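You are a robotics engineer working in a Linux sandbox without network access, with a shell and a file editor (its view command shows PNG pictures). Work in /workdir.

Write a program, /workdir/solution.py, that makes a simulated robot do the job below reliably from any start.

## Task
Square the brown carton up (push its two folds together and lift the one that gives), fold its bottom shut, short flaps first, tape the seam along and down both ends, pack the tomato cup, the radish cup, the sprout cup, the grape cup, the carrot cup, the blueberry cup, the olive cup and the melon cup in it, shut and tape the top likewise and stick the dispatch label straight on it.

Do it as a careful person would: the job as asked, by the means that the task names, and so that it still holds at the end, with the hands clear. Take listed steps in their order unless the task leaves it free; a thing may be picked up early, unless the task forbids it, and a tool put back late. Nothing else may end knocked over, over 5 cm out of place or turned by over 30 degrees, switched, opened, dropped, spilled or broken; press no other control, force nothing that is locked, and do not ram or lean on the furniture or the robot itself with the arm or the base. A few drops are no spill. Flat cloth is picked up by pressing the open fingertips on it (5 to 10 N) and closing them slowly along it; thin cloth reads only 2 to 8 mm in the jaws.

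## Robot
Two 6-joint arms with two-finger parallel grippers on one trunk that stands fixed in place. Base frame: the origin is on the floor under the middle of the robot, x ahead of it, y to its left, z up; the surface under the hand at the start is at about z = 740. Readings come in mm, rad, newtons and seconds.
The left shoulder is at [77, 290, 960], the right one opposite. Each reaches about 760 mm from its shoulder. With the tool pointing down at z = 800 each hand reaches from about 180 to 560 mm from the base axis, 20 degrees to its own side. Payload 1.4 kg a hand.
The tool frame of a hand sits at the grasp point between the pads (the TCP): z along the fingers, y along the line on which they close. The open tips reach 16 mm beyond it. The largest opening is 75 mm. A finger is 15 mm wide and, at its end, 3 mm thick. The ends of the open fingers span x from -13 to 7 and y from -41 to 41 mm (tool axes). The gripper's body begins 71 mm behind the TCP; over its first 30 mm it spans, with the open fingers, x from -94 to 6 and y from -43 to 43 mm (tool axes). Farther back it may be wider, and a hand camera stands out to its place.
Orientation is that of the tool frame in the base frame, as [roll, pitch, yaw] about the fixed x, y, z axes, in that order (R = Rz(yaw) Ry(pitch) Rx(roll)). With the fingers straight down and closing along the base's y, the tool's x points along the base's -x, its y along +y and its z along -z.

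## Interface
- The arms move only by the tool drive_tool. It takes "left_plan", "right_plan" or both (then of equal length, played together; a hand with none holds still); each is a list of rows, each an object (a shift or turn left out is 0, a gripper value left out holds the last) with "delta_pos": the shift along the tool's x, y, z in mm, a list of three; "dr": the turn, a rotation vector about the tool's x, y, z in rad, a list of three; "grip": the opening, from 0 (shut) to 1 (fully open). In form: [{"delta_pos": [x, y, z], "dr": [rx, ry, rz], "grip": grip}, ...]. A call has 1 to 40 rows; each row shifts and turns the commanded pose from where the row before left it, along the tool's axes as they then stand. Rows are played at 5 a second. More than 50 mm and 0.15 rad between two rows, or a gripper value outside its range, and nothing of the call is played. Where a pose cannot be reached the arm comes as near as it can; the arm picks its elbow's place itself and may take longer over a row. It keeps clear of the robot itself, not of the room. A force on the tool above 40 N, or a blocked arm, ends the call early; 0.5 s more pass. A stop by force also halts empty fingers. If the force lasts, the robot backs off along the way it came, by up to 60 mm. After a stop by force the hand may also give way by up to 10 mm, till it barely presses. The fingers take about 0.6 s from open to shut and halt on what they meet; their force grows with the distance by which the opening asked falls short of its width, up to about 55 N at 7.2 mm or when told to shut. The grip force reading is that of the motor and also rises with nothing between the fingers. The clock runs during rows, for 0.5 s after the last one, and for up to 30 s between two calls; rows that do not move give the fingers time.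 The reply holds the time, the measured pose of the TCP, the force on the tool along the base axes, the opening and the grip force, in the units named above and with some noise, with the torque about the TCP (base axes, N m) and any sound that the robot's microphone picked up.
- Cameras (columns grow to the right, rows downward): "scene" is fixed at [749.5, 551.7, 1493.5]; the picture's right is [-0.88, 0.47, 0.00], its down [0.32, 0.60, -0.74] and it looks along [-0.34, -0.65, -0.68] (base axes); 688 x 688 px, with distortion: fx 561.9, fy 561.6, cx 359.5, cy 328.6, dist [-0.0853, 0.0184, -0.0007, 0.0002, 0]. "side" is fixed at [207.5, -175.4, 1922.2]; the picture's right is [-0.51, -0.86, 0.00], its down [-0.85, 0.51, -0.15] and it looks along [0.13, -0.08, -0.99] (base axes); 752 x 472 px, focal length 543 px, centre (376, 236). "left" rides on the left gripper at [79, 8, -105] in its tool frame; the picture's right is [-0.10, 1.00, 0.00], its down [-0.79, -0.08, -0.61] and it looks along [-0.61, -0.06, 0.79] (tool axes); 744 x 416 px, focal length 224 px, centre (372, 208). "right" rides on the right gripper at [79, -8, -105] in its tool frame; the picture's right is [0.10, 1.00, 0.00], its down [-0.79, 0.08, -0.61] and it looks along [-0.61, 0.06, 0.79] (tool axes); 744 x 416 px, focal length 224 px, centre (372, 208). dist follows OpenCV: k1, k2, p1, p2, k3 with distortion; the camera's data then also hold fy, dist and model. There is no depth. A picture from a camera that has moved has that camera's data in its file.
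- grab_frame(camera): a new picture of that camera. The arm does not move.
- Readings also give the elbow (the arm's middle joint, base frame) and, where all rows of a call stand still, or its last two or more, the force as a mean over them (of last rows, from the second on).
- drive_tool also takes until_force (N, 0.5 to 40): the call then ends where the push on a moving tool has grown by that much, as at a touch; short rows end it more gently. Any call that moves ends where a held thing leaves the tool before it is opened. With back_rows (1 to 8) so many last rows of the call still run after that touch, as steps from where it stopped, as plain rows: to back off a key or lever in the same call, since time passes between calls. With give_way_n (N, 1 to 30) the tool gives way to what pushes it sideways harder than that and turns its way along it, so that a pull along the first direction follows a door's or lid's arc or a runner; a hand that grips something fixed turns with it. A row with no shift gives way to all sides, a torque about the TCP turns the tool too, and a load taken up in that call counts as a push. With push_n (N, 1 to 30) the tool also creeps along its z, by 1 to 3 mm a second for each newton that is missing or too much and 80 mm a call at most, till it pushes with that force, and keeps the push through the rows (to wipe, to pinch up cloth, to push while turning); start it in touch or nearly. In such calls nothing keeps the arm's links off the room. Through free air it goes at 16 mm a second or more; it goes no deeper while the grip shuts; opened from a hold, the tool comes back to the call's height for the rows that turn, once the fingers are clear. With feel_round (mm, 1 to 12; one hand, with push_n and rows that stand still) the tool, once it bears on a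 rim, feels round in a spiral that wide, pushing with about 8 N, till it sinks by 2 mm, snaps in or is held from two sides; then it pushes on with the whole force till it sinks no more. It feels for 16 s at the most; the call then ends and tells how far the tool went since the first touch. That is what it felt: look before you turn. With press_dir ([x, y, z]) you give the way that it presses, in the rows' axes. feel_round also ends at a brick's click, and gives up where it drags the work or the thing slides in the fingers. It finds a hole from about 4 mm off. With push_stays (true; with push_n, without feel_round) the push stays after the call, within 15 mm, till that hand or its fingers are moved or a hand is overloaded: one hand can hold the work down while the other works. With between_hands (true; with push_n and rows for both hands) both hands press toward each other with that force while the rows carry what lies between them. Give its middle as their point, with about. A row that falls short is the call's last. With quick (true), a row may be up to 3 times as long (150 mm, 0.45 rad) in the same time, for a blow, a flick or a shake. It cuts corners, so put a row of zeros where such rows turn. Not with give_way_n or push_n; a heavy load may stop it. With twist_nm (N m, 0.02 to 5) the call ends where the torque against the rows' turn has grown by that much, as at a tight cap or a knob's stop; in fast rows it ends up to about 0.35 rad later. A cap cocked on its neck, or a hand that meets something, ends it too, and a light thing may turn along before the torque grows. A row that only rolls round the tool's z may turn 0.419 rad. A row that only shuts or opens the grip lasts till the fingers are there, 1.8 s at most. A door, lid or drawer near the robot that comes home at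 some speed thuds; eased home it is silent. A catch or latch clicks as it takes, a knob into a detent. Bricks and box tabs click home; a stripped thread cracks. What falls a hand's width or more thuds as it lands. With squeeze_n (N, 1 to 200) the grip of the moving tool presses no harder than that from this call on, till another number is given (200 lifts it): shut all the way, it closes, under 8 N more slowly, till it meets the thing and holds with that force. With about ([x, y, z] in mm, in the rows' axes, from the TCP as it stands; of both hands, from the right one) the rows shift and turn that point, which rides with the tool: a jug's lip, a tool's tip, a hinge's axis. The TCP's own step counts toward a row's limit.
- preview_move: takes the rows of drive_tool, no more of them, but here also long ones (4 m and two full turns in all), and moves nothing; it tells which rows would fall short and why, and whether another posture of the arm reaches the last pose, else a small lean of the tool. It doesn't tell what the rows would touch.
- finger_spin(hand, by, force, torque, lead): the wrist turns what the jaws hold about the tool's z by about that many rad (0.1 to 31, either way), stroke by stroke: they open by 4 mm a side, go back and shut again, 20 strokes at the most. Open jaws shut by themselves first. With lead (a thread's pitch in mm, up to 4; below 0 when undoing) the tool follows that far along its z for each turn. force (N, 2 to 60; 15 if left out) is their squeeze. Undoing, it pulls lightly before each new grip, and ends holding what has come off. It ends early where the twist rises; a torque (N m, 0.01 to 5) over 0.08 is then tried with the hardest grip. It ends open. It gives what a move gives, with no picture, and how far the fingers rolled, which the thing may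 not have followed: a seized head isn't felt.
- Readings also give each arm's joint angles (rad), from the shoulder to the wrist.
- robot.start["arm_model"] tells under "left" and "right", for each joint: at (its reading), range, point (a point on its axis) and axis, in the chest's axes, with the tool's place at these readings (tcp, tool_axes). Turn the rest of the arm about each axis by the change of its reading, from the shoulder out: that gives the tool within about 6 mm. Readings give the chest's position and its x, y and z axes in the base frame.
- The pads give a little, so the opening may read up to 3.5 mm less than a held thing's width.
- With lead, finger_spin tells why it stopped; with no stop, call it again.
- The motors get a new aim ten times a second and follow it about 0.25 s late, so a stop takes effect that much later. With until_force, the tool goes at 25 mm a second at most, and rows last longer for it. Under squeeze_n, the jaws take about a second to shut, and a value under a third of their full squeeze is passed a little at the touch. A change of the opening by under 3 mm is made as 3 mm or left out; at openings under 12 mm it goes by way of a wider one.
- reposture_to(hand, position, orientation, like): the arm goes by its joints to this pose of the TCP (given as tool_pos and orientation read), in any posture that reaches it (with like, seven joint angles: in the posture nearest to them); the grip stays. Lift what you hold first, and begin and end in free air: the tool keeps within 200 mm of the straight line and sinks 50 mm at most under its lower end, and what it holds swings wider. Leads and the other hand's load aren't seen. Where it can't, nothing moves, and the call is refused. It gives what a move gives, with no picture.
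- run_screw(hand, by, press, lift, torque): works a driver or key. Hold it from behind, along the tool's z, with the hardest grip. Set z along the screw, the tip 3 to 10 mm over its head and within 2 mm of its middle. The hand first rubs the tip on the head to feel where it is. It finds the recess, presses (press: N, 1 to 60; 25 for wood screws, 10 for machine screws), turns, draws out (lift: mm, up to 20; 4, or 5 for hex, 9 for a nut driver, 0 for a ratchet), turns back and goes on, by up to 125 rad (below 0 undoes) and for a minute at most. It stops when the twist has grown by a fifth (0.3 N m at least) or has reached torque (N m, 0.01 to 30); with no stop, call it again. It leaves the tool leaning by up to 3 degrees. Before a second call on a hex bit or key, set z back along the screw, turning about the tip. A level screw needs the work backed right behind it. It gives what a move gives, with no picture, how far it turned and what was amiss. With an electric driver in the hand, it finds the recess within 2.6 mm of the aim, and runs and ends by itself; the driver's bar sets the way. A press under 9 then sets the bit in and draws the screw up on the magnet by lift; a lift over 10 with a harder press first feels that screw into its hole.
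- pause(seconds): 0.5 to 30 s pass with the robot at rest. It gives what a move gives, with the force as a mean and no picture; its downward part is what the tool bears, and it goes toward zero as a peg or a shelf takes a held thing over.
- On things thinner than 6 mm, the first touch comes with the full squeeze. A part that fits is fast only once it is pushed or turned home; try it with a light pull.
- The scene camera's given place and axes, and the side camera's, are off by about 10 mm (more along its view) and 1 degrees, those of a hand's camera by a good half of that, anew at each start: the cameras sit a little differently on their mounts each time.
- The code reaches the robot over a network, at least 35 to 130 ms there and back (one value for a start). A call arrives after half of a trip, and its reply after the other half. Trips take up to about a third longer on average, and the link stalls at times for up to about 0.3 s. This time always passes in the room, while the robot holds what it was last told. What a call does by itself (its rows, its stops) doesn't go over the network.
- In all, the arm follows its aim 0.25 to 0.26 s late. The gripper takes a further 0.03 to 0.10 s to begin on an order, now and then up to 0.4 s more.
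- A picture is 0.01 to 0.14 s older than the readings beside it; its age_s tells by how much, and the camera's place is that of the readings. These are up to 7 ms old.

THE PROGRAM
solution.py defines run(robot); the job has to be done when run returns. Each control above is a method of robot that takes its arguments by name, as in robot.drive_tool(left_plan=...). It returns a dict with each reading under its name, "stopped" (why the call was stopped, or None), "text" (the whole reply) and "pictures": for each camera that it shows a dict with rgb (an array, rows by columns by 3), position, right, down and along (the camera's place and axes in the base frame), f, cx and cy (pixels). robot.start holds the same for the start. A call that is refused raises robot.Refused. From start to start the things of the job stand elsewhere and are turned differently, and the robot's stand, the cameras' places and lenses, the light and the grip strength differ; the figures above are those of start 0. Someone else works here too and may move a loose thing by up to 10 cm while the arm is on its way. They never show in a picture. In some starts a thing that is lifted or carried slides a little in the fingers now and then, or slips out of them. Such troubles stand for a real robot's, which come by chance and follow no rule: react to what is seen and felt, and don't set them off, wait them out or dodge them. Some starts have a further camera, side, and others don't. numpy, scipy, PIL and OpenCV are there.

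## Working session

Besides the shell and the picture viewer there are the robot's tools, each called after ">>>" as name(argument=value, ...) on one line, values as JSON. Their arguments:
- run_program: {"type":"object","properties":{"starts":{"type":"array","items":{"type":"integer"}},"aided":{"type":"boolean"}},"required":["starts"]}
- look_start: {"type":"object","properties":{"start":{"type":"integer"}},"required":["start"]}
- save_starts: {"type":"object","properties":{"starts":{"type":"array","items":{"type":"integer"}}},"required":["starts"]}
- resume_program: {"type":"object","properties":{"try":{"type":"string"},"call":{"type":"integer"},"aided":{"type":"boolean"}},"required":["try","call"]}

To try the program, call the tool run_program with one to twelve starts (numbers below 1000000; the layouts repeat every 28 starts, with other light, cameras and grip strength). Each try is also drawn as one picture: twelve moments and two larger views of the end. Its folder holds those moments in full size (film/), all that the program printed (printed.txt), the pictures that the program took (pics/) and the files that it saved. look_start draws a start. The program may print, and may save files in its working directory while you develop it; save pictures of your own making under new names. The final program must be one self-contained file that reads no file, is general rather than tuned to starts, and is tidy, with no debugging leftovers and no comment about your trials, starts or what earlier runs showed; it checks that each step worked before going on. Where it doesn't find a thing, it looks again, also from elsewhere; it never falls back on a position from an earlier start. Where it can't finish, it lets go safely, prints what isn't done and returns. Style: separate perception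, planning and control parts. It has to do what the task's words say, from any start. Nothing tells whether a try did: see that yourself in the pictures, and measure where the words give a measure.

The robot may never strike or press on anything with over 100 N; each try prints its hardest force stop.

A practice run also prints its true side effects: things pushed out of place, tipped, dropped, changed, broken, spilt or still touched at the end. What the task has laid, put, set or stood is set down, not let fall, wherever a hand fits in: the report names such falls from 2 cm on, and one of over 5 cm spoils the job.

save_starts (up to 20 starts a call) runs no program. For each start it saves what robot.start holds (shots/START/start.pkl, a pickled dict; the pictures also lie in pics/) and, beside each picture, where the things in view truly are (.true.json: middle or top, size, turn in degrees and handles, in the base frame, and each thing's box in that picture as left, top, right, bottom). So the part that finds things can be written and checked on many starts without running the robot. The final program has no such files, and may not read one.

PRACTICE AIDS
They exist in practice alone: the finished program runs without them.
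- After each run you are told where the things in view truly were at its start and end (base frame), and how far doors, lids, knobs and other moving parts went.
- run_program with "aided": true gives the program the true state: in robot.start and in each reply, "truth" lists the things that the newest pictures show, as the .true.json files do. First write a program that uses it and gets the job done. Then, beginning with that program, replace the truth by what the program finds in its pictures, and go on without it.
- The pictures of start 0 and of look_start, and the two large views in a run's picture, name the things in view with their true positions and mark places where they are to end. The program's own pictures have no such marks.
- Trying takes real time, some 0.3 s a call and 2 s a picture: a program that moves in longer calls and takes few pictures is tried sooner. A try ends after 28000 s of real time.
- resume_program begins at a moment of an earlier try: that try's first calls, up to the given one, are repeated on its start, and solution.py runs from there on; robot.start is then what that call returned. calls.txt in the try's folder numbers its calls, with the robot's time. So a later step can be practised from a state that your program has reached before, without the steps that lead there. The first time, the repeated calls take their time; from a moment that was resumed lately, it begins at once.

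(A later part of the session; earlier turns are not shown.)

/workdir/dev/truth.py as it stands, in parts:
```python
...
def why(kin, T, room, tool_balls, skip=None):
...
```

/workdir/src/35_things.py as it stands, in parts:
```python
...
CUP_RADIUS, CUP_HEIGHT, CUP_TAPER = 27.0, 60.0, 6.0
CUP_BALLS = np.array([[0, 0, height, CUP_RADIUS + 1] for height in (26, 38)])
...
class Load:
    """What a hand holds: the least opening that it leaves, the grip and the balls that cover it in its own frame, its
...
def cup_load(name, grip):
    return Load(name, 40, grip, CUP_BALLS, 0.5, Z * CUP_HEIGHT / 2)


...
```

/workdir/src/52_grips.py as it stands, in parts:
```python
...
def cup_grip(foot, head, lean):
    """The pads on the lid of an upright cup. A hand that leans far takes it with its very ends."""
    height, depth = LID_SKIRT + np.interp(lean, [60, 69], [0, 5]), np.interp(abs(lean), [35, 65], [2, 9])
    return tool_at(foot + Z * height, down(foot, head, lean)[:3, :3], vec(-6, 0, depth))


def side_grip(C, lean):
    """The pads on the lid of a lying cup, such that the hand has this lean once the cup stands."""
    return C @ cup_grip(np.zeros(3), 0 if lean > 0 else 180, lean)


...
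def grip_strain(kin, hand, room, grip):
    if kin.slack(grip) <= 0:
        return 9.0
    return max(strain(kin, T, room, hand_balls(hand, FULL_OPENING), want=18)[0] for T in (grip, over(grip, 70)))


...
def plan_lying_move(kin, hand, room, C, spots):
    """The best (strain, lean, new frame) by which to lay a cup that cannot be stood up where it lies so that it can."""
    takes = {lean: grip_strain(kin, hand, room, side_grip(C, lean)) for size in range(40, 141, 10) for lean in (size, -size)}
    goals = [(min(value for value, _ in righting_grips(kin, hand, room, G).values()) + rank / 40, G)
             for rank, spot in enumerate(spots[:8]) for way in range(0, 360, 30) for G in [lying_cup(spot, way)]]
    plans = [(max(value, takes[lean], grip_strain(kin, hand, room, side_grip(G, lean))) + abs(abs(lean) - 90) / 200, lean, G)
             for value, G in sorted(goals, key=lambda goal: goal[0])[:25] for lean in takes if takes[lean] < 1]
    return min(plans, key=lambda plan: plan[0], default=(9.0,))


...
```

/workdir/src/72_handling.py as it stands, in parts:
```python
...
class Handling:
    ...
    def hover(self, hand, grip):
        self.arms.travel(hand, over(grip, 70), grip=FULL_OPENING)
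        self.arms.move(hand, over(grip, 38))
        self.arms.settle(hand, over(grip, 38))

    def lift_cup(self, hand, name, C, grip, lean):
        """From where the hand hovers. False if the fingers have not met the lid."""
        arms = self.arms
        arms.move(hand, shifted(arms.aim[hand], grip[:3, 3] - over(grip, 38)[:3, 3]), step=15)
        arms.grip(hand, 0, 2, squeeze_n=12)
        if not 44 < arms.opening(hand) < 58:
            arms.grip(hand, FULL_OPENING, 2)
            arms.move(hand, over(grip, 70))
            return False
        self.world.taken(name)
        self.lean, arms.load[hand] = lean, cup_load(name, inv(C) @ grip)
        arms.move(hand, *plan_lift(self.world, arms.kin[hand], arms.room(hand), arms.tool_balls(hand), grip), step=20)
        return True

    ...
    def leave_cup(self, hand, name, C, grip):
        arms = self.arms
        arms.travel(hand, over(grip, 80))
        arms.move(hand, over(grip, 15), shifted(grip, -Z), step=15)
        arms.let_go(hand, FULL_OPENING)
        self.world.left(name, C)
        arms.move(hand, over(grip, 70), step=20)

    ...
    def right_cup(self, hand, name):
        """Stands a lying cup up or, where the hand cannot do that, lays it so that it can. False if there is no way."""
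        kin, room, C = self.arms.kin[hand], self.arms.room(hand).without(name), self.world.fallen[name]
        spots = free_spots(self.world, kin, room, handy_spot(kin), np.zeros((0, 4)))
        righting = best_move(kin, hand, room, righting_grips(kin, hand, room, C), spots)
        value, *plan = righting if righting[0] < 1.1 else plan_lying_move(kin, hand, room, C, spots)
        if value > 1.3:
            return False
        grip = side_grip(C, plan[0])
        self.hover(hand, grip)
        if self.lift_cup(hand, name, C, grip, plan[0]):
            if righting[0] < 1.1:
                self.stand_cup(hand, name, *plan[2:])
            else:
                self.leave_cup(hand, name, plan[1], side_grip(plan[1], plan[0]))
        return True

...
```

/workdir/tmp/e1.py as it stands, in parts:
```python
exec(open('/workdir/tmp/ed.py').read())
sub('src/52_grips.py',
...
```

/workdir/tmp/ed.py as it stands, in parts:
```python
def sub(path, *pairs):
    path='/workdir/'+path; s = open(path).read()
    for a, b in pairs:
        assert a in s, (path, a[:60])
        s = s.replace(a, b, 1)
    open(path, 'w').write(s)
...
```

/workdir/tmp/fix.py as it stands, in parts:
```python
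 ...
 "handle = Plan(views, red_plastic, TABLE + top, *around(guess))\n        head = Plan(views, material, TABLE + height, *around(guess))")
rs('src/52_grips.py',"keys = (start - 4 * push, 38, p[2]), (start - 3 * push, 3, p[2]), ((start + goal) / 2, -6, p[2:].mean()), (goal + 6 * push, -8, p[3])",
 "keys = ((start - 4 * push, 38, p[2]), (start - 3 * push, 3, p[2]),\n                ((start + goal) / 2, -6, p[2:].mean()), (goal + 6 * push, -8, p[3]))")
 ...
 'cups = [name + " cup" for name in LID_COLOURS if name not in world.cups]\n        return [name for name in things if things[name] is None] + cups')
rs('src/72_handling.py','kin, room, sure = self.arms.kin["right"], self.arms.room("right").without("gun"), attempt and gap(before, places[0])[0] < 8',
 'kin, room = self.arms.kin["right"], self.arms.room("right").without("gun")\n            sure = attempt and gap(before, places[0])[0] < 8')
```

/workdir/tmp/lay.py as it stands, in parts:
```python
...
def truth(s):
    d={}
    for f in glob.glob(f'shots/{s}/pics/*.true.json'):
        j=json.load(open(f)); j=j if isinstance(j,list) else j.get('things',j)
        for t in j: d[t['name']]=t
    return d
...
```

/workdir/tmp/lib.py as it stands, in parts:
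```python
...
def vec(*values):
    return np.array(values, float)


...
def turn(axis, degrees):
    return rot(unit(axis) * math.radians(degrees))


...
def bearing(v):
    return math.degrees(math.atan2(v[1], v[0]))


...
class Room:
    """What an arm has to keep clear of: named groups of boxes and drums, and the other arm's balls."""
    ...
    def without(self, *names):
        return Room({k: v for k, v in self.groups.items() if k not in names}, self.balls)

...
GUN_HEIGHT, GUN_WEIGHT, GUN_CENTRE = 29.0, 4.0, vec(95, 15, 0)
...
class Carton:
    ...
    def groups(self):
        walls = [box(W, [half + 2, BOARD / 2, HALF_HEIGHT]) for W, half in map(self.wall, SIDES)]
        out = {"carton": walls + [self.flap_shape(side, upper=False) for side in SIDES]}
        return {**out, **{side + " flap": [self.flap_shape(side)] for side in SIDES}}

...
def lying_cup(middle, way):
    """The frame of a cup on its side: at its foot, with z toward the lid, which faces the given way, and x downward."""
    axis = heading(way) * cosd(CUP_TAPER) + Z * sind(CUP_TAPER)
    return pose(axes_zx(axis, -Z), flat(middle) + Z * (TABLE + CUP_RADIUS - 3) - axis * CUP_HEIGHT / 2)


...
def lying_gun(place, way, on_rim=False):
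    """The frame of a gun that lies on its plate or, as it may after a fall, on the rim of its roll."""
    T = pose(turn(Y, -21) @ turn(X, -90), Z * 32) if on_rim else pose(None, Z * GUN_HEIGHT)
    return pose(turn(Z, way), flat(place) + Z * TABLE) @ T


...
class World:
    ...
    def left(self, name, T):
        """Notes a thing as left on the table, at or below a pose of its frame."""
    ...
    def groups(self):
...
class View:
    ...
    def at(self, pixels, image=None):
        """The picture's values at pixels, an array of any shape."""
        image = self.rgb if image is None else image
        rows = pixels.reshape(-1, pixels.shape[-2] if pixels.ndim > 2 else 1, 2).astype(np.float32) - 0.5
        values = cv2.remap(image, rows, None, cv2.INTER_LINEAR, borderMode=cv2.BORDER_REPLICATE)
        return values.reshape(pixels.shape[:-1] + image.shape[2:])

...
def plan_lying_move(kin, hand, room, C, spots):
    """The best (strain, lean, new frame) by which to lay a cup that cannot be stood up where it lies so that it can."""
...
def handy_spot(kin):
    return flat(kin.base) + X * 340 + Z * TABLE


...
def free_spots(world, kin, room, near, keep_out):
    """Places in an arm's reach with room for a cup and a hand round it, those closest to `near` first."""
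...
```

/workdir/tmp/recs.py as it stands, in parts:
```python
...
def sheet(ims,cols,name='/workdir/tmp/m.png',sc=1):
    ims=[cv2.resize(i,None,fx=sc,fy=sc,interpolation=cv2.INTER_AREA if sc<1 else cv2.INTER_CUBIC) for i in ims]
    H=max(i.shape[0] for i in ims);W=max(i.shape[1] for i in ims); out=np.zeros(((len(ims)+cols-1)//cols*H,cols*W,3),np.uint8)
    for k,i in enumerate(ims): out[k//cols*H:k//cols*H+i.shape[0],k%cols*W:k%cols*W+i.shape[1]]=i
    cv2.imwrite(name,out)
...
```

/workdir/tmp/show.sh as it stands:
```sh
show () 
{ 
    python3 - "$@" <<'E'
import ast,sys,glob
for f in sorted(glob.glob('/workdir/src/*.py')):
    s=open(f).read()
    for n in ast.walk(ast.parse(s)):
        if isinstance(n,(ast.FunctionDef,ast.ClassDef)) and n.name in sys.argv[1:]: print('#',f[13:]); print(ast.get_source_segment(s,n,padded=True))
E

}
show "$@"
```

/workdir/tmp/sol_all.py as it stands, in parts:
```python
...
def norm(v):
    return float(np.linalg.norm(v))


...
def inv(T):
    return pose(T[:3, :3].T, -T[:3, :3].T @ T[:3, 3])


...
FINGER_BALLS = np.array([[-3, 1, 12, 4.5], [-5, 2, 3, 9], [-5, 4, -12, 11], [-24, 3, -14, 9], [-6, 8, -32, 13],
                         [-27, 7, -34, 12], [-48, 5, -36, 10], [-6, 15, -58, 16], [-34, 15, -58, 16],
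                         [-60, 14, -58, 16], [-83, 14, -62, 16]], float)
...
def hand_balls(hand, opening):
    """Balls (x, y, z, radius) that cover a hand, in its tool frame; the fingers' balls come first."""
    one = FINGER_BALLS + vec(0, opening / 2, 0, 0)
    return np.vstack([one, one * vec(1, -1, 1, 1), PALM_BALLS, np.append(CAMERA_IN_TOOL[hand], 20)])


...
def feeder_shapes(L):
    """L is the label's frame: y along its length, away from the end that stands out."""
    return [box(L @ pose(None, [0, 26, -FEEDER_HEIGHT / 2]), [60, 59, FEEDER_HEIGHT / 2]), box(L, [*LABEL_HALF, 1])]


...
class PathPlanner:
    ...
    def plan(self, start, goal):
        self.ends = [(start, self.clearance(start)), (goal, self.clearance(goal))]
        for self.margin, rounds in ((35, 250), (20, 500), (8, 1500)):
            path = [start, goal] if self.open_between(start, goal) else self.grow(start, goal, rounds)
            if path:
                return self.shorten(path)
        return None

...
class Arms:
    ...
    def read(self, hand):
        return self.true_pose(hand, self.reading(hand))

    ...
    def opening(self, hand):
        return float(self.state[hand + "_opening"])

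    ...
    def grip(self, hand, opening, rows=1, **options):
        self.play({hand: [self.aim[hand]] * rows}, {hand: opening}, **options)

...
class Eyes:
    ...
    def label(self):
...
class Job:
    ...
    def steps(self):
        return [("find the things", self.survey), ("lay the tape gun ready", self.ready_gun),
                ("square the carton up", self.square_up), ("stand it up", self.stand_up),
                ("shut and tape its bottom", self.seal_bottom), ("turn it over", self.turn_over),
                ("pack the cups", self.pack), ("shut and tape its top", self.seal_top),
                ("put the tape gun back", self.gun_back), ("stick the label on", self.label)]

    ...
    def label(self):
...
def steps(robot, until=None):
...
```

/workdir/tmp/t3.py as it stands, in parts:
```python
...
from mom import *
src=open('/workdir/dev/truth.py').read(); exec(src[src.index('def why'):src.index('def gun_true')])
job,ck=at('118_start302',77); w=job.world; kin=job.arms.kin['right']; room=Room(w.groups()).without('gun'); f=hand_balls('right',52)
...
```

View /workdir/tmp/m.png

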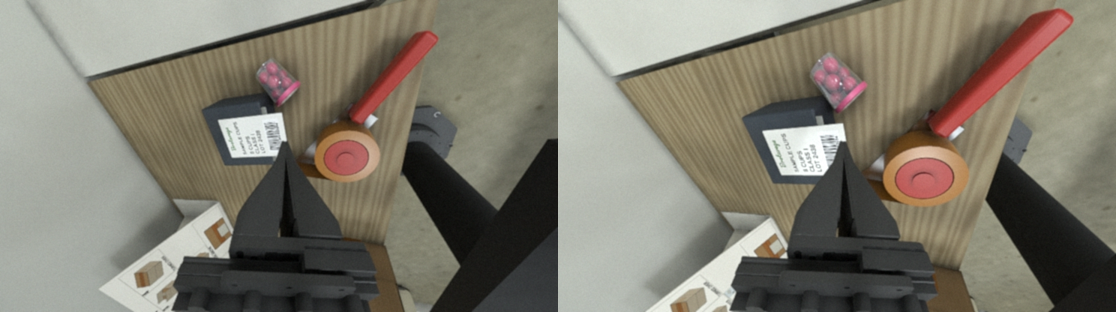

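```bash
cd /workdir && bash tmp/show.sh cup_grip cup_load grip_strain lying_cup over cup_shapes plan_lift; grep -n "^CUP_\|^LID_[HR]\|^RELEASE" src/*.py; grep -n "def started" -A42 dev/harness.py dev/truth.py | cut -d- -f3- | cut -c1-190; cat tmp/mom.py | head -30; grep -n "def left" -A12 src/35_things.py
```

```text
# 35_things.py
def cup_load(name, grip):
    return Load(name, 40, grip, CUP_BALLS, 0.5, Z * CUP_HEIGHT / 2)
# 35_things.py
def lying_cup(middle, way):
    """The frame of a cup on its side: at its foot, with z toward the lid, which faces the given way, and x downward."""
    axis = heading(way) * cosd(CUP_TAPER) + Z * sind(CUP_TAPER)
    return pose(axes_zx(axis, -Z), flat(middle) + Z * (TABLE + CUP_RADIUS - 3) - axis * CUP_HEIGHT / 2)
# 46_finding.py
    def over(self, table, margin):
        T, half, _ = table
        return (np.abs((self.grid - T[:3, 3]) @ T[:3, :2]) < half[:2] - margin).all(-1)
# 52_grips.py
def cup_grip(foot, head, lean):
    """The pads on the lid of an upright cup. A hand that leans far takes it with its very ends."""
    height, depth = LID_SKIRT + np.interp(lean, [60, 69], [0, 5]), np.interp(abs(lean), [35, 65], [2, 9])
    return tool_at(foot + Z * height, down(foot, head, lean)[:3, :3], vec(-6, 0, depth))
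# 52_grips.py
def over(grip, height):
    """A pose on the way to a grip: from above, and for a hand that reaches far out also from behind."""
    return shifted(grip, height * (Z - flat(grip[:3, 2]) * np.interp(-grip[2, 2], [0.4, 0.65], [0.6, 0])))
# 52_grips.py
def grip_strain(kin, hand, room, grip):
    if kin.slack(grip) <= 0:
        return 9.0
    return max(strain(kin, T, room, hand_balls(hand, FULL_OPENING), want=18)[0] for T in (grip, over(grip, 70)))
# 52_grips.py
def plan_lift(world, kin, room, tool_balls, grip):
    """The poses by which a cup is lifted. It is not held high by the table's edge, if there is room to draw it inward."""
    def nearness(shift):
        return max(world.overhang(grip[:3, 3] + shift), -125) + norm(shift) / 4

    shifts = sorted((heading(way) * far for way in range(0, 360, 15) for far in (30, 50, 70, 90)), key=nearness)
    for shift in (shift for shift in shifts if nearness(shift) < nearness(0 * Z) - 10):
        way = [shifted(grip, Z * 14 + shift * share) for share in (0, 0.25, 0.5, 0.75, 1)]
        way.append(over(way[-1], 66))
        if all(strain(kin, T, room.without("table"), tool_balls, want=30)[0] < 0.5 for T in way[1:]):
            return way
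    return [over(grip, 80)]
src/35_things.py:5:CUP_RADIUS, CUP_HEIGHT, CUP_TAPER = 27.0, 60.0, 6.0
src/35_things.py:6:CUP_BALLS = np.array([[0, 0, height, CUP_RADIUS + 1] for height in (26, 38)])
dev/truth.py:115:def started(robot):
    if "job" not in DEV:
        spy, job, last = begin(robot); DEV.update(spy=spy, job=job, done=last)
        stub_eyes(robot.world) if spy.dry else watch_all()
    return DEV["spy"], DEV["job"], DEV["done"]


def with_moment(f):
    def g(self, *a, **k):
        if "job" in DEV: moment(DEV["job"])
        return f(self, *a, **k)
    g.__name__ = f.__name__
    return g
for _n in ("drive", "look", "pause", "anchor"): setattr(Arms, _n, with_moment(getattr(Arms, _n)))


def steps(robot, until=None):
    spy, job, last = started(robot)
    names = [f.__name__ for _, f in job.steps()]
    for name in names[names.index(last) + 1 if last in names else 0:]:
        log("=====", name)
        try: getattr(job, name)()
        except Trouble as e: print("FAILED in", name, "call", spy.calls, e); log(traceback.format_exc()); DEV["failed"] = True; break
        except Exception: print("FAILED in", name, "call", spy.calls, "".join(traceback.format_exc().splitlines(True)[-7:])); DEV["failed"] = True; break
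        DEV["done"] = name; checkpoint(job, name)
        if name == until: break
    return spy, job


def why(kin, T, room, tool_balls, skip=None):
    q = kin.inverse(T)
    if q is None: return "unreachable"
    b = arm_balls(kin, q, tool_balls); g = room.gaps(b)
    if skip is not None: g[:, skip] = 999
    s, k = np.unravel_index(g.argmin(), g.shape); m = np.minimum(q - kin.low, kin.high - q)
    other = "" if room.balls is None else " arm %.0f" % arm_gap(b, room.balls)
    return "j%d %.2f %s/b%d %.0f%s" % (m.argmin(), m.min(), room.names[s], k, g.min(), other)


def gun_true(t, guess):
    def G(p): return pose(rot(p[3:]) @ guess[:3, :3], guess[:3, 3] + p[:3])
    def res(p):
        g = G(p); u = g[:3, 0]
import sys,pickle,re,glob; sys.path.insert(0,'/workdir/tmp')
from lib import *
np.set_printoptions(precision=2,suppress=True,linewidth=200)
src=open('/workdir/dev/harness.py').read()
exec(src[src.index('def records'):src.index('def begin')])
class _S:
    truth={}; start={}
def at(run,call):
    f=glob.glob('/workdir/runs/%s*/moments.pkl'%run)[0]
    for t,sig,blob in records(f):
        ck=pickle.loads(blob)
        if ck['calls']>=call: return revive(ck,_S()),ck
163:    def left(self, name, T):
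164-        """Notes a thing as left on the table, at or below a pose of its frame."""
165-        if name == "tape gun":
166-            way = bearing(T[:3, 0])
167-            self.gun = lying_gun(apply(T, GUN_CENTRE) - turn(Z, way) @ GUN_CENTRE, way)
168-        elif name in LID_COLOURS:
169-            self.cups[name] = flat(apply(T, Z * CUP_HEIGHT / 2)) + Z * TABLE
170-            if T[2, 2] < 0.5:
171-                self.fallen[name] = lying_cup(self.cups[name], bearing(T[:3, 2]))
172-
173-    def dropped(self, name, T):
174-        """A cup that has been dropped counts as fallen over till it is seen to stand."""
175-        self.left(name, T)
```

```bash
cd /workdir && grep -n "def taped" -A16 src/70_eyes.py; grep -n "def packed_cup" -A16 src/70_eyes.py; head -c 600 runs/153_start393/pics/$(ls runs/153_start393/pics | grep left.json | sort -n | tail -1)
```

```text
141:    def taped(self):
142-        """Whether the carton, just seen, has tape along its seam and down its right wall."""
143-        carton = self.world.carton
144-        wall = self.view_from("right", apply(carton.T, [[HALF_LENGTH, 0, 0], [HALF_LENGTH, 0, HALF_HEIGHT]]),
145-                              (-0.3, 0.8, 0.5), 230)
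146-        return not (tape_cover([*self.views, wall], carton) < [0.85, 0.6]).any()
147-
148-    def gun(self):
149-        """The gun as seen from close by. If it is not near its last place, it is looked for from farther off."""
150-        looks, misses = (((-0.25, 0, 1), 290), ((-0.3, 0.4, 0.85), 380), ((-0.1, -0.2, 1), 450)), 0
151-        for _ in range(6):
152-            G = self.world.gun
153-            view = self.view_from("right", apply(G, [[-60, 0, 0], [130, 65, 20], [165, 0, 20]]), *looks[min(misses, 2)])
154-            found = find_gun([view] + (self.fixed_views() if misses else []), G if misses < 2 else None)
155-            if found is not None:
156-                self.world.gun = found
157-                if gap(found, G)[0] < (15 if misses else 120):
243:    def packed_cup(self, name):
244-        """Where a cup stands in the carton. The places of the others are noted too."""
245-        world = self.world
246-        for aside, reach in ((0, 30), (-60, 55), (60, 80)):
247-            view = self.inside(aside)
248-            lids = {cup: locate_lid(view, cup, world.cups[cup] + Z * CUP_HEIGHT, reach if cup == name else 30)
249-                    for cup in world.packed}
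250-            world.cups.update({cup: lid - Z * CUP_HEIGHT for cup, lid in lids.items() if lid is not None})
251-            if lids[name] is not None:
252-                return world.cups[name]
253-        raise Trouble("the %s cup does not stand in the carton" % name)
{"position": [441.7, -10.2, 1117.5], "right": [0.3597, -0.925, 0.1222], "down": [-0.8991, -0.3088, 0.3103], "along": [-0.2493, -0.2215, -0.9428], "f": 223.8, "cx": 372.0, "cy": 208.0, "age_s": 0.028}
```

```bash
cd /workdir && cat > tmp/inner.py <<'EOF'
"""inner.py RUN starts...: per start the packed carton, the two bottom ends and the two top ends just after taping."""
import sys, glob, json, numpy as np
from PIL import Image, ImageDraw
run, S, tiles = sys.argv[1], 140, []
num = lambda f: int(f.split('/')[-1].split('_')[0])
def load(d, cam): return [(f, json.load(open(f))) for f in sorted(glob.glob(d + 'pics/*%s.json' % cam), key=num)]
def crop(f, j, P, r):
    c = (np.array(P) - j['position']) @ np.array([j['right'], j['down'], j['along']]).T
    p = c[:2] / c[2] * j['f'] + [j['cx'], j['cy']]; r = r * j['f'] / c[2]
    return Image.open(f[:-4] + 'png').convert('RGB').crop((p[0] - r, p[1] - r, p[0] + r, p[1] + r)).resize((S, S), Image.LANCZOS)
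for s in sys.argv[2:]:
    d = f'runs/{run}_start{s}/'; L = load(d, 'left'); P = np.array([j['position'] for _, j in L])
    near = np.linalg.norm(P[:, None] - P[None], axis=2) < 25; ok = (np.abs(P[:, 1] - 30) < 70) & (np.abs(P[:, 0] - 394) < 90) & (P[:, 2] > 1090)
    k = np.flatnonzero(near[np.argmax(near.sum(1) * ok)])[-1]
    row = [crop(*L[k], [P[k][0], P[k][1], 800], 135)]; ImageDraw.Draw(row[0]).text((2, 2), s, fill='yellow')
    W = [(f, j) for f, j in load(d, 'right') if -110 < j['position'][1] + 0 * 1 < 130 and j['along'][1] < 0] 
    W = [(f, j) for f, j in load(d, 'right') if j['along'][1] > 0.45 and -470 < j['position'][1] < -300 and 280 < j['position'][0] < 560 and j['position'][2] < 1100]
    row += [crop(f, j, np.array(j['position']) + 230 * np.array(j['along']), 170) for f, j in W[-4:]]
    tiles += row + [Image.new('RGB', (S, S))] * (5 - len(row)); print(s, len(W), end='; ')
n = 10; sheet = Image.new('RGB', (S * n, S * ((len(tiles) + n - 1) // n)))
for i, t in enumerate(tiles): sheet.paste(t, ((i % n) * S, (i // n) * S))
sheet.save('tmp/m.png')
EOF
python3 tmp/inner.py 153 391 392 393 394 396 397 398 399 400 401 403; grep -n "def view_from" -A10 src/70_eyes.py; grep -n "def begin" -A28 dev/harness.py | cut -c1-200; grep -n "def revive" -A10 dev/harness.py | cut -c1-200; grep -n "LID_SKIRT" src/35_things.py
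```

```text
391 4; 392 4; 393 4; 394 4; 396 4; 397 5; 398 4; 399 4; 400 4; 401 4; 403 6; 32:    def view_from(self, hand, points, way, distance):
33-        """A picture from a direction whose y counts toward the hand's own side."""
34-        return self.hand_view(hand, points, np.mean(points, axis=0) + unit(vec(*way) * vec(1, SIDE[hand], 1)) * distance)
35-
36-    def overview(self, hand, spot):
37-        self.arms.park(OTHER[hand])
38-        return self.view_from(hand, [vec(*spot, TABLE) + heading(way) * 130 for way in range(0, 360, 90)], (-0.25, 0.1, 1), 400)
39-
40-    def calibrate(self):
41-        """Each hand looks at the lids in many postures."""
42-        arms, calibration = self.arms, self.arms.calibration
109:def begin(robot):
110-    """A new job, or the one saved at the moment that is resumed. Also gives the name of the last step done."""
111-    spy = Spy(robot); last = None
112-    if spy.dry and robot.ck: job, last = revive(robot.ck, spy), robot.ck["name"]
113-    elif robot.start["t"] < 0.01: job = Job(spy)
114-    else:
115-        cks = [pickle.load(open(f, "rb")) for f in sorted(glob.glob("/workdir/runs/*/ck_*.pkl"))[::-1]]
116-        def off(t, sig): return abs(t - robot.start["t"]) + norm(np.subtract(sig, signature(robot.start)[0]))
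117-        ck = min(cks, key=lambda c: off(c["t"], c["sig"][0])); best = off(ck["t"], ck["sig"][0])
118-        for f in sorted(glob.glob("/workdir/runs/*/moments.pkl"))[::-1]:
119-            if best < 2.5: break
120-            for t, sig, blob in records(f):
121-                if off(t, sig) < best + 1e-6: best, ck = off(t, sig), pickle.loads(blob)
122-        print("resumed at", ck["calls"], "off %.1f" % best)
123-        job, last = revive(ck, spy), ck["name"]
124-    spy.arms = job.arms
125-    return spy, job, last
126-
127-
128-def true_cups(spy):
129-    return {n[:-4]: vec(*t["centre"]) - Z * 30 for n, t in spy.truth.items() if n.endswith(" cup")}
100:def revive(ck, spy):
101-    saved = thaw(ck["job"]); job = Job(ck_robot()); arms = job.arms
102-    job.world.__dict__.update(saved.pop("world").__dict__); arms.__dict__.update({k: v for k, v in saved.pop("arms").__dict__.items() if k != "world"}); job.__dict__.update(saved)
103-    arms.load = {h: l if isinstance(l, Load) else NO_LOAD for h, l in arms.load.items()}
104-    arms.nominal = arms.calibration.nominal; arms.robot = spy; spy.calls = ck["calls"]; spy.truth = {**ck["truth"], **spy.truth}
105-    spy.start["pictures"] = dict.fromkeys(ck["cams"])
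106-    return job
107-
108-
109-def begin(robot):
110-    """A new job, or the one saved at the moment that is resumed. Also gives the name of the last step done."""
```

View /workdir/tmp/m.png

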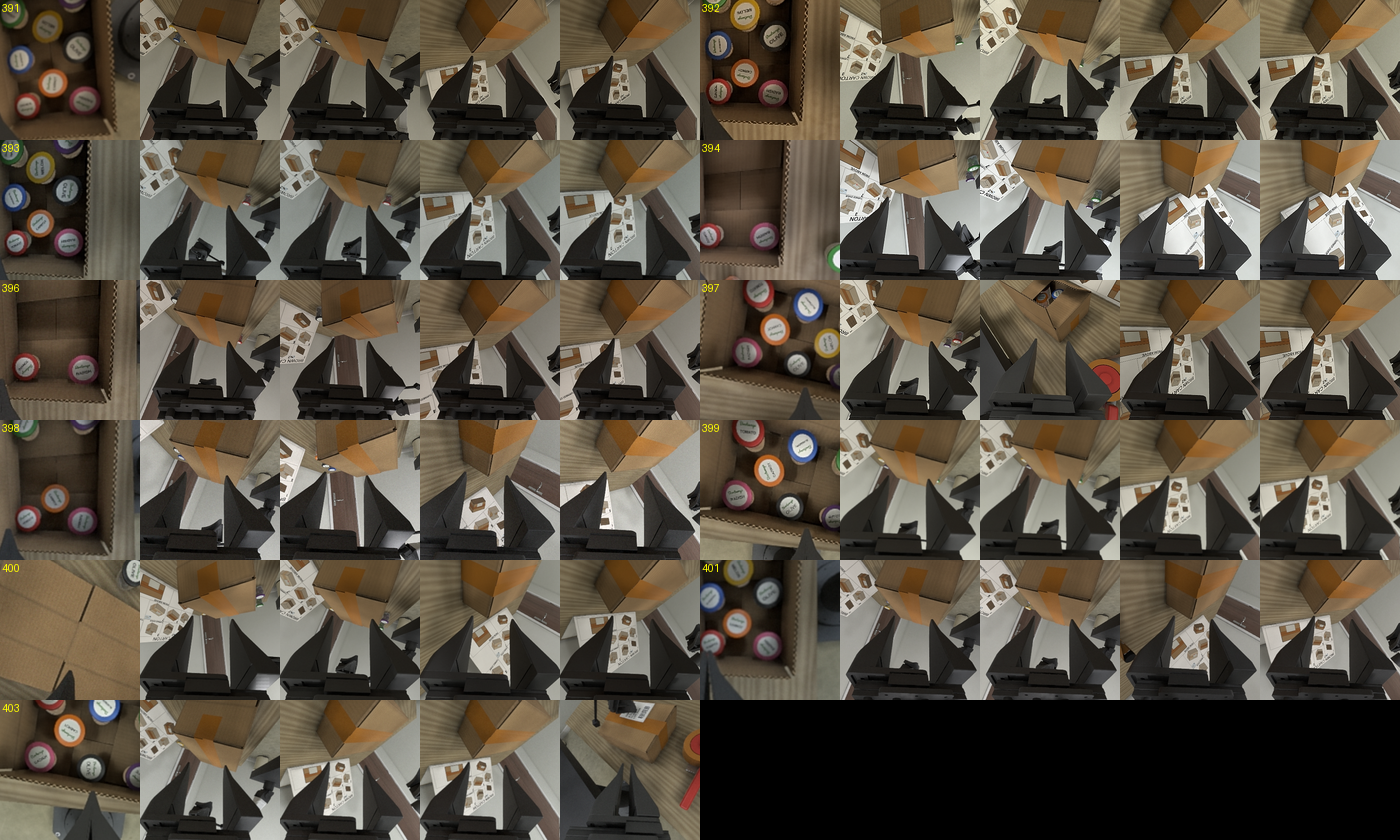

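```bash
cd /workdir && python3 - <<'EOF'
exec(open('/workdir/tmp/ed.py').read())
sub('src/35_things.py', ('''    return Load(name, 40, grip, CUP_BALLS, 0.5, Z * CUP_HEIGHT / 2)''',
 '''    return Load(name, 40 if grip[2, 3] > CUP_HEIGHT / 2 else 30, grip, CUP_BALLS, 0.5, Z * CUP_HEIGHT / 2)'''))
sub('src/52_grips.py', ('''def side_grip(C, lean):
    """The pads on the lid of a lying cup, such that the hand has this lean once the cup stands."""
    return C @ cup_grip(np.zeros(3), 0 if lean > 0 else 180, lean)
''', '''def side_grip(C, lean, below=0):
    """The pads on the lid of a lying cup, or so far below it, such that the hand has this lean once the cup stands."""
    return C @ cup_grip(-Z * below, 0 if lean > 0 else 180, lean)
'''), ('''    """The best (strain, lean, new frame) by which to lay a cup that cannot be stood up where it lies so that it can."""
    takes = {lean: grip_strain(kin, hand, room, side_grip(C, lean)) for size in range(40, 141, 10) for lean in (size, -size)}
''', '''    """The best (strain, lean, way below the lid, new frame) by which to lay a cup that cannot be stood up where it lies
    so that it can. It is taken by its wall where the fingers have no room at its lid."""
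    holds = [(lean, below) for size in range(40, 141, 10) for lean in (size, -size) for below in (0, 42)]
    takes = {hold: grip_strain(kin, hand, room, side_grip(C, *hold)) + hold[1] / 400 for hold in holds}
'''), ('''    plans = [(max(value, takes[lean], grip_strain(kin, hand, room, side_grip(G, lean))) + abs(abs(lean) - 90) / 200, lean, G)
             for value, G in sorted(goals, key=lambda goal: goal[0])[:25] for lean in takes if takes[lean] < 1]
''', '''    plans = [(max(value, take, grip_strain(kin, hand, room, side_grip(G, *hold))) + abs(abs(hold[0]) - 90) / 200, *hold, G)
             for value, G in sorted(goals, key=lambda goal: goal[0])[:25] for hold, take in takes.items() if take < 1.1]
'''))
sub('src/72_handling.py', ('''        """From where the hand hovers. False if the fingers have not met the lid."""
        arms = self.arms
''', '''        """From where the hand hovers. False if the fingers have not met the cup where they should."""
        arms, load = self.arms, cup_load(name, inv(C) @ grip)
'''), ('''        if not 44 < arms.opening(hand) < 58:''', '''        if not load.width + 4 < arms.opening(hand) < 58:'''),
('''        self.lean, arms.load[hand] = lean, cup_load(name, inv(C) @ grip)''', '''        self.lean, arms.load[hand] = lean, load'''),
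('''        grip = side_grip(C, plan[0])
        self.hover(hand, grip)
''', '''        grip = side_grip(C, plan[0]) if righting[0] < 1.1 else side_grip(C, *plan[:2])
        self.hover(hand, grip)
'''), ('''                self.leave_cup(hand, name, plan[1], side_grip(plan[1], plan[0]))''', '''                self.leave_cup(hand, name, plan[2], side_grip(plan[2], *plan[:2]))'''))
EOF
grep -n "LID_SKIRT *[,=]" src/*.py | head -2 | cut -c1-140; cat > dev/x25.py <<'EOF'


def run(robot):
    steps(robot, "survey")
EOF
./mk.sh dev/x25.py
```

```text
src/52_grips.py:5:LID_SKIRT = 55.0
```

>>> run_program(starts=[402], aided=true)

```text
start 402: the program ran to its end; ended at 132 s after 58 calls; force stops 0; side effects: none; picture: runs/154_start402/film.png
truly, at the start (base frame, mm): brown carton middle [485.0, 65.0, 742.0], turned -90.0 degrees; tomato cup middle [374.0, 297.0, 770.0], turned 28.0 degrees; brown carton inside top [443.0, 65.0, 828.0], turned -90.0 degrees; radish cup middle [534.0, -580.0, 770.0], turned 1.0 degrees; sprout cup middle [373.0, 399.0, 770.0], turned 3.0 degrees; grape cup middle [672.0, 159.0, 770.0], turned 95.0 degrees; carrot cup middle [452.0, 387.0, 770.0], turned 155.0 degrees; blueberry cup middle [649.0, 358.0, 770.0], turned -7.0 degrees; olive cup middle [700.0, 28.0, 770.0], turned -163.0 degrees; melon cup middle [806.0, 327.0, 770.0], turned -148.0 degrees; dispatch label middle [560.0, -475.0, 815.0], turned -90.0 degrees; brown carton back bottom flap middle [394.0, -105.0, 752.0], turned to 0.0 degrees (shut 90.0, open 0.0); brown carton back wall middle [485.0, -105.0, 752.0], turned to 178.0 degrees (shut 90.0, open 0.0); brown carton front bottom flap middle [394.0, 65.0, 742.0], turned to 0.0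 degrees (shut 90.0, open 0.0); brown carton left bottom flap middle [398.0, 105.0, 749.0], turned to 0.0 degrees (shut 90.0, open 0.0); brown carton back top flap middle [576.0, -105.0, 752.0], turned to 0.0 degrees (shut 90.0, open 0.0)
truly, at the end (base frame, mm): brown carton middle [485.0, 65.0, 742.0], turned -90.0 degrees; tomato cup middle [374.0, 297.0, 770.0], turned 28.0 degrees; brown carton inside top [443.0, 65.0, 828.0], turned -90.0 degrees; radish cup middle [534.0, -580.0, 770.0], turned 1.0 degrees; sprout cup middle [373.0, 399.0, 770.0], turned 3.0 degrees; grape cup middle [672.0, 159.0, 770.0], turned 95.0 degrees; carrot cup middle [452.0, 387.0, 770.0], turned 155.0 degrees; blueberry cup middle [649.0, 358.0, 770.0], turned -7.0 degrees; olive cup middle [700.0, 28.0, 770.0], turned -163.0 degrees; melon cup middle [806.0, 327.0, 770.0], turned -148.0 degrees; dispatch label middle [560.0, -475.0, 815.0], turned -90.0 degrees; key fob middle [355.0, -895.0, 748.0], turned -78.0 degrees; lost property tub middle [535.0, -915.0, 762.0], turned -90.0 degrees
truly, parts that move: brown carton back bottom flap turns from 90 (shut) to 0 (open) degrees: 0 at the start, 0 to 0 on the way, 0 at the end; brown carton back wall turns from 90 (shut) to 0 (open) degrees: 178 at the start, 178 to 178 on the way, 178 at the end; brown carton front bottom flap turns from 90 (shut) to 0 (open) degrees: 0 at the start, 0 to 0 on the way, 0 at the end; brown carton left bottom flap turns from 90 (shut) to 0 (open) degrees: 0 at the start, 0 to 0 on the way, 0 at the end; brown carton back top flap turns from 90 (shut) to 0 (open) degrees: 0 at the start, 0 to 0 on the way, 0 at the end; brown carton left wall turns from 90 (shut) to 0 (open) degrees: 2 at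 the start, 2 to 2 on the way, 2 at the end; brown carton left top flap turns from 90 (shut) to 0 (open) degrees: 0 at the start, 0 to 0 on the way, 0 at the end; brown carton front top flap turns from 90 (shut) to 0 (open) degrees: 0 at the start, 0 to 0 on the way, 0 at the end
[survey 58]
```

```bash
cd /workdir && cat src/*.py > tmp/lib.py && cat > tmp/t402.py <<'EOF'
exec(open('/workdir/tmp/mom.py').read())
import json, time
job, ck = at('154_start402', 57)
w, arms = job.world, job.arms
f = 'runs/153_start402/pics/498_right'
j = json.load(open(f + '.json'))
def ground(u, v, z):
    d = np.array(j['along']) + np.array(j['right']) * (u - j['cx']) / j['f'] + np.array(j['down']) * (v - j['cy']) / j['f']
    return np.array(j['position']) + d * (z - j['position'][2]) / d[2]
a, b = ground((820 - 558) * 4 / 3, 68 * 4 / 3, 764), ground((852 - 558) * 4 / 3, 96 * 4 / 3, 764)
way = bearing(b - a); print('axis', round(way), a, b)
w.gun = lying_gun(vec(393, -446, 769) - turn(Z, 52) @ GUN_CENTRE, 52)
for dw in (0, -25, 25):
    C = lying_cup(vec(515, -551, 0), way + dw); w.left('radish', C)
    kin, room = arms.kin['right'], Room(w.groups()).without('radish')
    t = time.time()
    spots = free_spots(w, kin, room, handy_spot(kin), np.zeros((0, 4)))
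    print(dw, [min((round(grip_strain(kin, 'right', room, side_grip(C, l, b)), 2), l) for s in range(40, 141, 10) for l in (s, -s)) for b in (0, 42)])
    p = plan_lying_move(kin, 'right', room, C, spots); print('  ', p[:3], p[3][:3, 3] if len(p) > 1 else '', round(time.time() - t, 1))
EOF
python3 tmp/t402.py; bash tmp/show.sh feeder_shapes hand_balls
```

```text
axis 131 [ 527.7  -569.04  764.  ] [ 491.92 -527.46  764.  ]
# 30_body.py
def hand_balls(hand, opening):
    """Balls (x, y, z, radius) that cover a hand, in its tool frame; the fingers' balls come first."""
    one = FINGER_BALLS + vec(0, opening / 2, 0, 0)
    return np.vstack([one, one * vec(1, -1, 1, 1), PALM_BALLS, np.append(CAMERA_IN_TOOL[hand], 20)])
# 35_things.py
def feeder_shapes(L):
    """L is the label's frame: y along its length, away from the end that stands out."""
    return [box(L @ pose(None, [0, 26, -FEEDER_HEIGHT / 2]), [60, 59, FEEDER_HEIGHT / 2]), box(L, [*LABEL_HALF, 1])]Traceback (most recent call last):
  File "/workdir/tmp/t402.py", line 17, in <module>
    spots = free_spots(w, kin, room, handy_spot(kin), np.zeros((0, 4)))
  File "/workdir/tmp/lib.py", line 1506, in free_spots
    if gaps[k] > 32 and reach[k] < 700 and world.overhang(grid[k]) < -60 and all(norm(grid[k] - p) > 45 for p in spots):
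                                           ~~~~~~~~~~~~~~^^^^^^^^^
  File "/workdir/tmp/lib.py", line 600, in overhang
    T, half, _ = self.table
    ^^^^^^^^^^
TypeError: cannot unpack non-iterable NoneType object
```

```bash
cd /workdir && sed -i "s#^job, ck = at.*#job = revive(pickle.load(open('/workdir/runs/154_start402/ck_survey.pkl', 'rb')), _S())#" tmp/t402.py && python3 tmp/t402.py
```

```text
Traceback (most recent call last):
  File "/workdir/tmp/t402.py", line 3, in <module>
    job = revive(pickle.load(open('/workdir/runs/154_start402/ck_survey.pkl', 'rb')), _S())
                             ~~~~^^^^^^^^^^^^^^^^^^^^^^^^^^^^^^^^^^^^^^^^^^^^^^^^^^
FileNotFoundError: [Errno 2] No such file or directory: '/workdir/runs/154_start402/ck_survey.pkl'
```

```bash
cd /workdir && F=$(ls runs/154_start402/ck_*.pkl | tail -1); echo $F; sed -i "s#/workdir/runs/154_start402/ck_survey.pkl#/workdir/$F#" tmp/t402.py && python3 tmp/t402.py
```

```text
runs/154_start402/ck_58_survey.pkl
axis 131 [ 527.7  -569.04  764.  ] [ 491.92 -527.46  764.  ]
0 [(1.88, -50), (2.14, -70)]
   (9.0,)  0.2
-25 [(2.71, -50), (1.18, -70)]
   (9.0,)  0.2
25 [(1.51, -50), (2.3, -50)]
   (9.0,)  0.2
```

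```bash
cd /workdir && cat >> tmp/t402.py <<'EOF'
src = open('/workdir/dev/truth.py').read(); exec(src[src.index('def why'):src.index('def gun_true')])
C = lying_cup(vec(515, -551, 0), way); print(w.label[:3, 3], w.label[:3, 1], feeder_shapes(w.label)[0][0][:3, 3], kin.base, len(FINGER_BALLS))
for l in (-110, -90, -70, -50, 50, 70, 90, 110):
    g = side_grip(C, l, 42); print(l, g[:3, 3].round(), g[:3, 2].round(2), [why(kin, g, room, hand_balls('right', o)) for o in (75, 56)])
EOF
python3 tmp/t402.py | tail -9; bash tmp/show.sh plan_nudge
```

```text
[ 558.74 -474.15  815.  ] [ 1.   -0.01  0.  ] [ 584.74 -474.29  777.5 ] [  59.92 -300.08  919.1 ] 11
-110 [ 525. -563.  773.] [-0.29  0.33 -0.9 ] ['unreachable', 'unreachable']
-90 [ 523. -560.  772.] [-0.07  0.08 -0.99] ['unreachable', 'unreachable']
-70 [ 521. -558.  770.] [ 0.16 -0.18 -0.97] ['j2 0.36 feeder/b4 -20', 'j2 0.36 feeder/b4 -14']
-50 [ 521. -558.  763.] [ 0.36 -0.42 -0.83] ['j2 1.09 feeder/b4 -29', 'j2 1.09 feeder/b4 -23']
50 [ 527. -565.  770.] [ 0.36 -0.42 -0.83] ['j5 -0.69 feeder/b15 -29', 'j5 -0.69 feeder/b15 -23']
70 [ 525. -563.  773.] [ 0.16 -0.18 -0.97] ['j5 -0.67 feeder/b15 -24', 'j5 -0.67 feeder/b15 -18']
90 [ 527. -565.  771.] [-0.07  0.08 -0.99] ['j5 -0.70 feeder/b14 -21', 'j5 -0.70 feeder/b16 -19']
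110 [ 529. -567.  768.] [-0.29  0.33 -0.9 ] ['unreachable', 'unreachable']
# 52_grips.py
def plan_nudge(kin, hand, room, start, goal):
    """The poses by which the backs of the shut fingers slide a cup from beside the carton's middle to its wall, where
    open fingers do not fit. The more they roll toward the cup, the lower they meet it."""
    push, fingers, palm = unit(goal - start), close_hand(hand, 0), hand_balls(hand, 0)[len(FINGERS):]
    across = cross(push, Z)
    head = bearing(across * np.sign(across @ (start - kin.base)))

    def behind_cup(p, foot, up, roll):
        R = turn(across, roll) @ down(foot, head + p[0], p[1])[:3, :3]
        return tool_at(foot - push * CUP_RADIUS + Z * (LID_SKIRT + up), R, vec(-12, 8 * np.sign(R[:, 1] @ push), 2))

    def poses(p):
        keys = ((start - 4 * push, 38, p[2]), (start - 3 * push, 3, p[2]),
                ((start + goal) / 2, -6, p[2:].mean()), (goal + 6 * push, -8, p[3]))
        return [behind_cup(p, *key) for key in (*keys, (goal - 16 * push, 45, p[2]))]

    def trouble(p):
        way = poses(p)
        crowded = [strain(kin, T, room, fingers, want=9)[0] for T in way[1:4]]
        crowded += [strain(kin, T, room, palm, want=20)[0] for T in way]
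        return max(*crowded, 0.4) + abs(p[0]) / 50 + (abs(p[2] - 5) + abs(p[3] - 16)) / 100

    return poses(minimise(trouble, [(0, lean, 4, roll) for lean in (5, 40) for roll in (6, 14)], (3, 4, 2, 3), rounds=12)[0])
```

```bash
cd /workdir && python3 - <<'EOF'
import glob, json
seen = 0
for f in glob.glob('/workdir/shots/*/pics/*.true.json'):
    d = json.load(open(f)); d = d if isinstance(d, list) else d.get('things', d.get('truth', []))
    for t in d:
        if 'feeder' in t.get('name', ''):
            print({k: v for k, v in t.items() if k != 'box'}); seen += 1; break
    if seen > 1: break
EOF
grep -n "FINGER_BALLS *=" -A3 src/30_body.py | cut -c1-140; grep -n "feeder_shapes" src/*.py | cut -c1-120; python3 -c "
from PIL import Image
Image.open('runs/153_start402/pics/498_right.png').crop((220,30,520,280)).resize((720,600),Image.LANCZOS).save('tmp/m.png')"
```

```text
{'name': 'label feeder', 'centre': [469.0, -565.0, 777.0], 'size': [120.0, 118.0, 75.0], 'yaw': -101.0, 'tilt': 0, 'foot_top_z': [740.0, 815.0]}
{'name': 'label feeder', 'centre': [469.0, -565.0, 777.0], 'size': [120.0, 118.0, 75.0], 'yaw': -101.0, 'tilt': 0, 'foot_top_z': [740.0, 815.0]}
9:FINGER_BALLS = np.array([[-3, 1, 12, 4.5], [-5, 2, 3, 9], [-5, 4, -12, 11], [-24, 3, -14, 9], [-6, 8, -32, 13],
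10-                         [-27, 7, -34, 12], [-48, 5, -36, 10], [-6, 15, -58, 16], [-34, 15, -58, 16],
11-                         [-60, 14, -58, 16], [-83, 14, -62, 16]], float)
12-FINGER_EDGES = np.vstack([np.linspace([x0, y0, 16], [x1, y1, -57], 11) for x0, x1 in ((-12, -96), (-5, -45), (2, 5))
src/35_things.py:147:def feeder_shapes(L):
src/35_things.py:193:            out["feeder"] = feeder_shapes(self.label)
src/46_finding.py:91:    x, share, _ = fit_shapes([Outline(view, white_paper) for view in views], lambda x: feeder_shape
src/70_eyes.py:172:            view = self.hand_view("right", corners(feeder_shapes(L)), L[:3, 3] - L[:3, 1] * back + Z 
```

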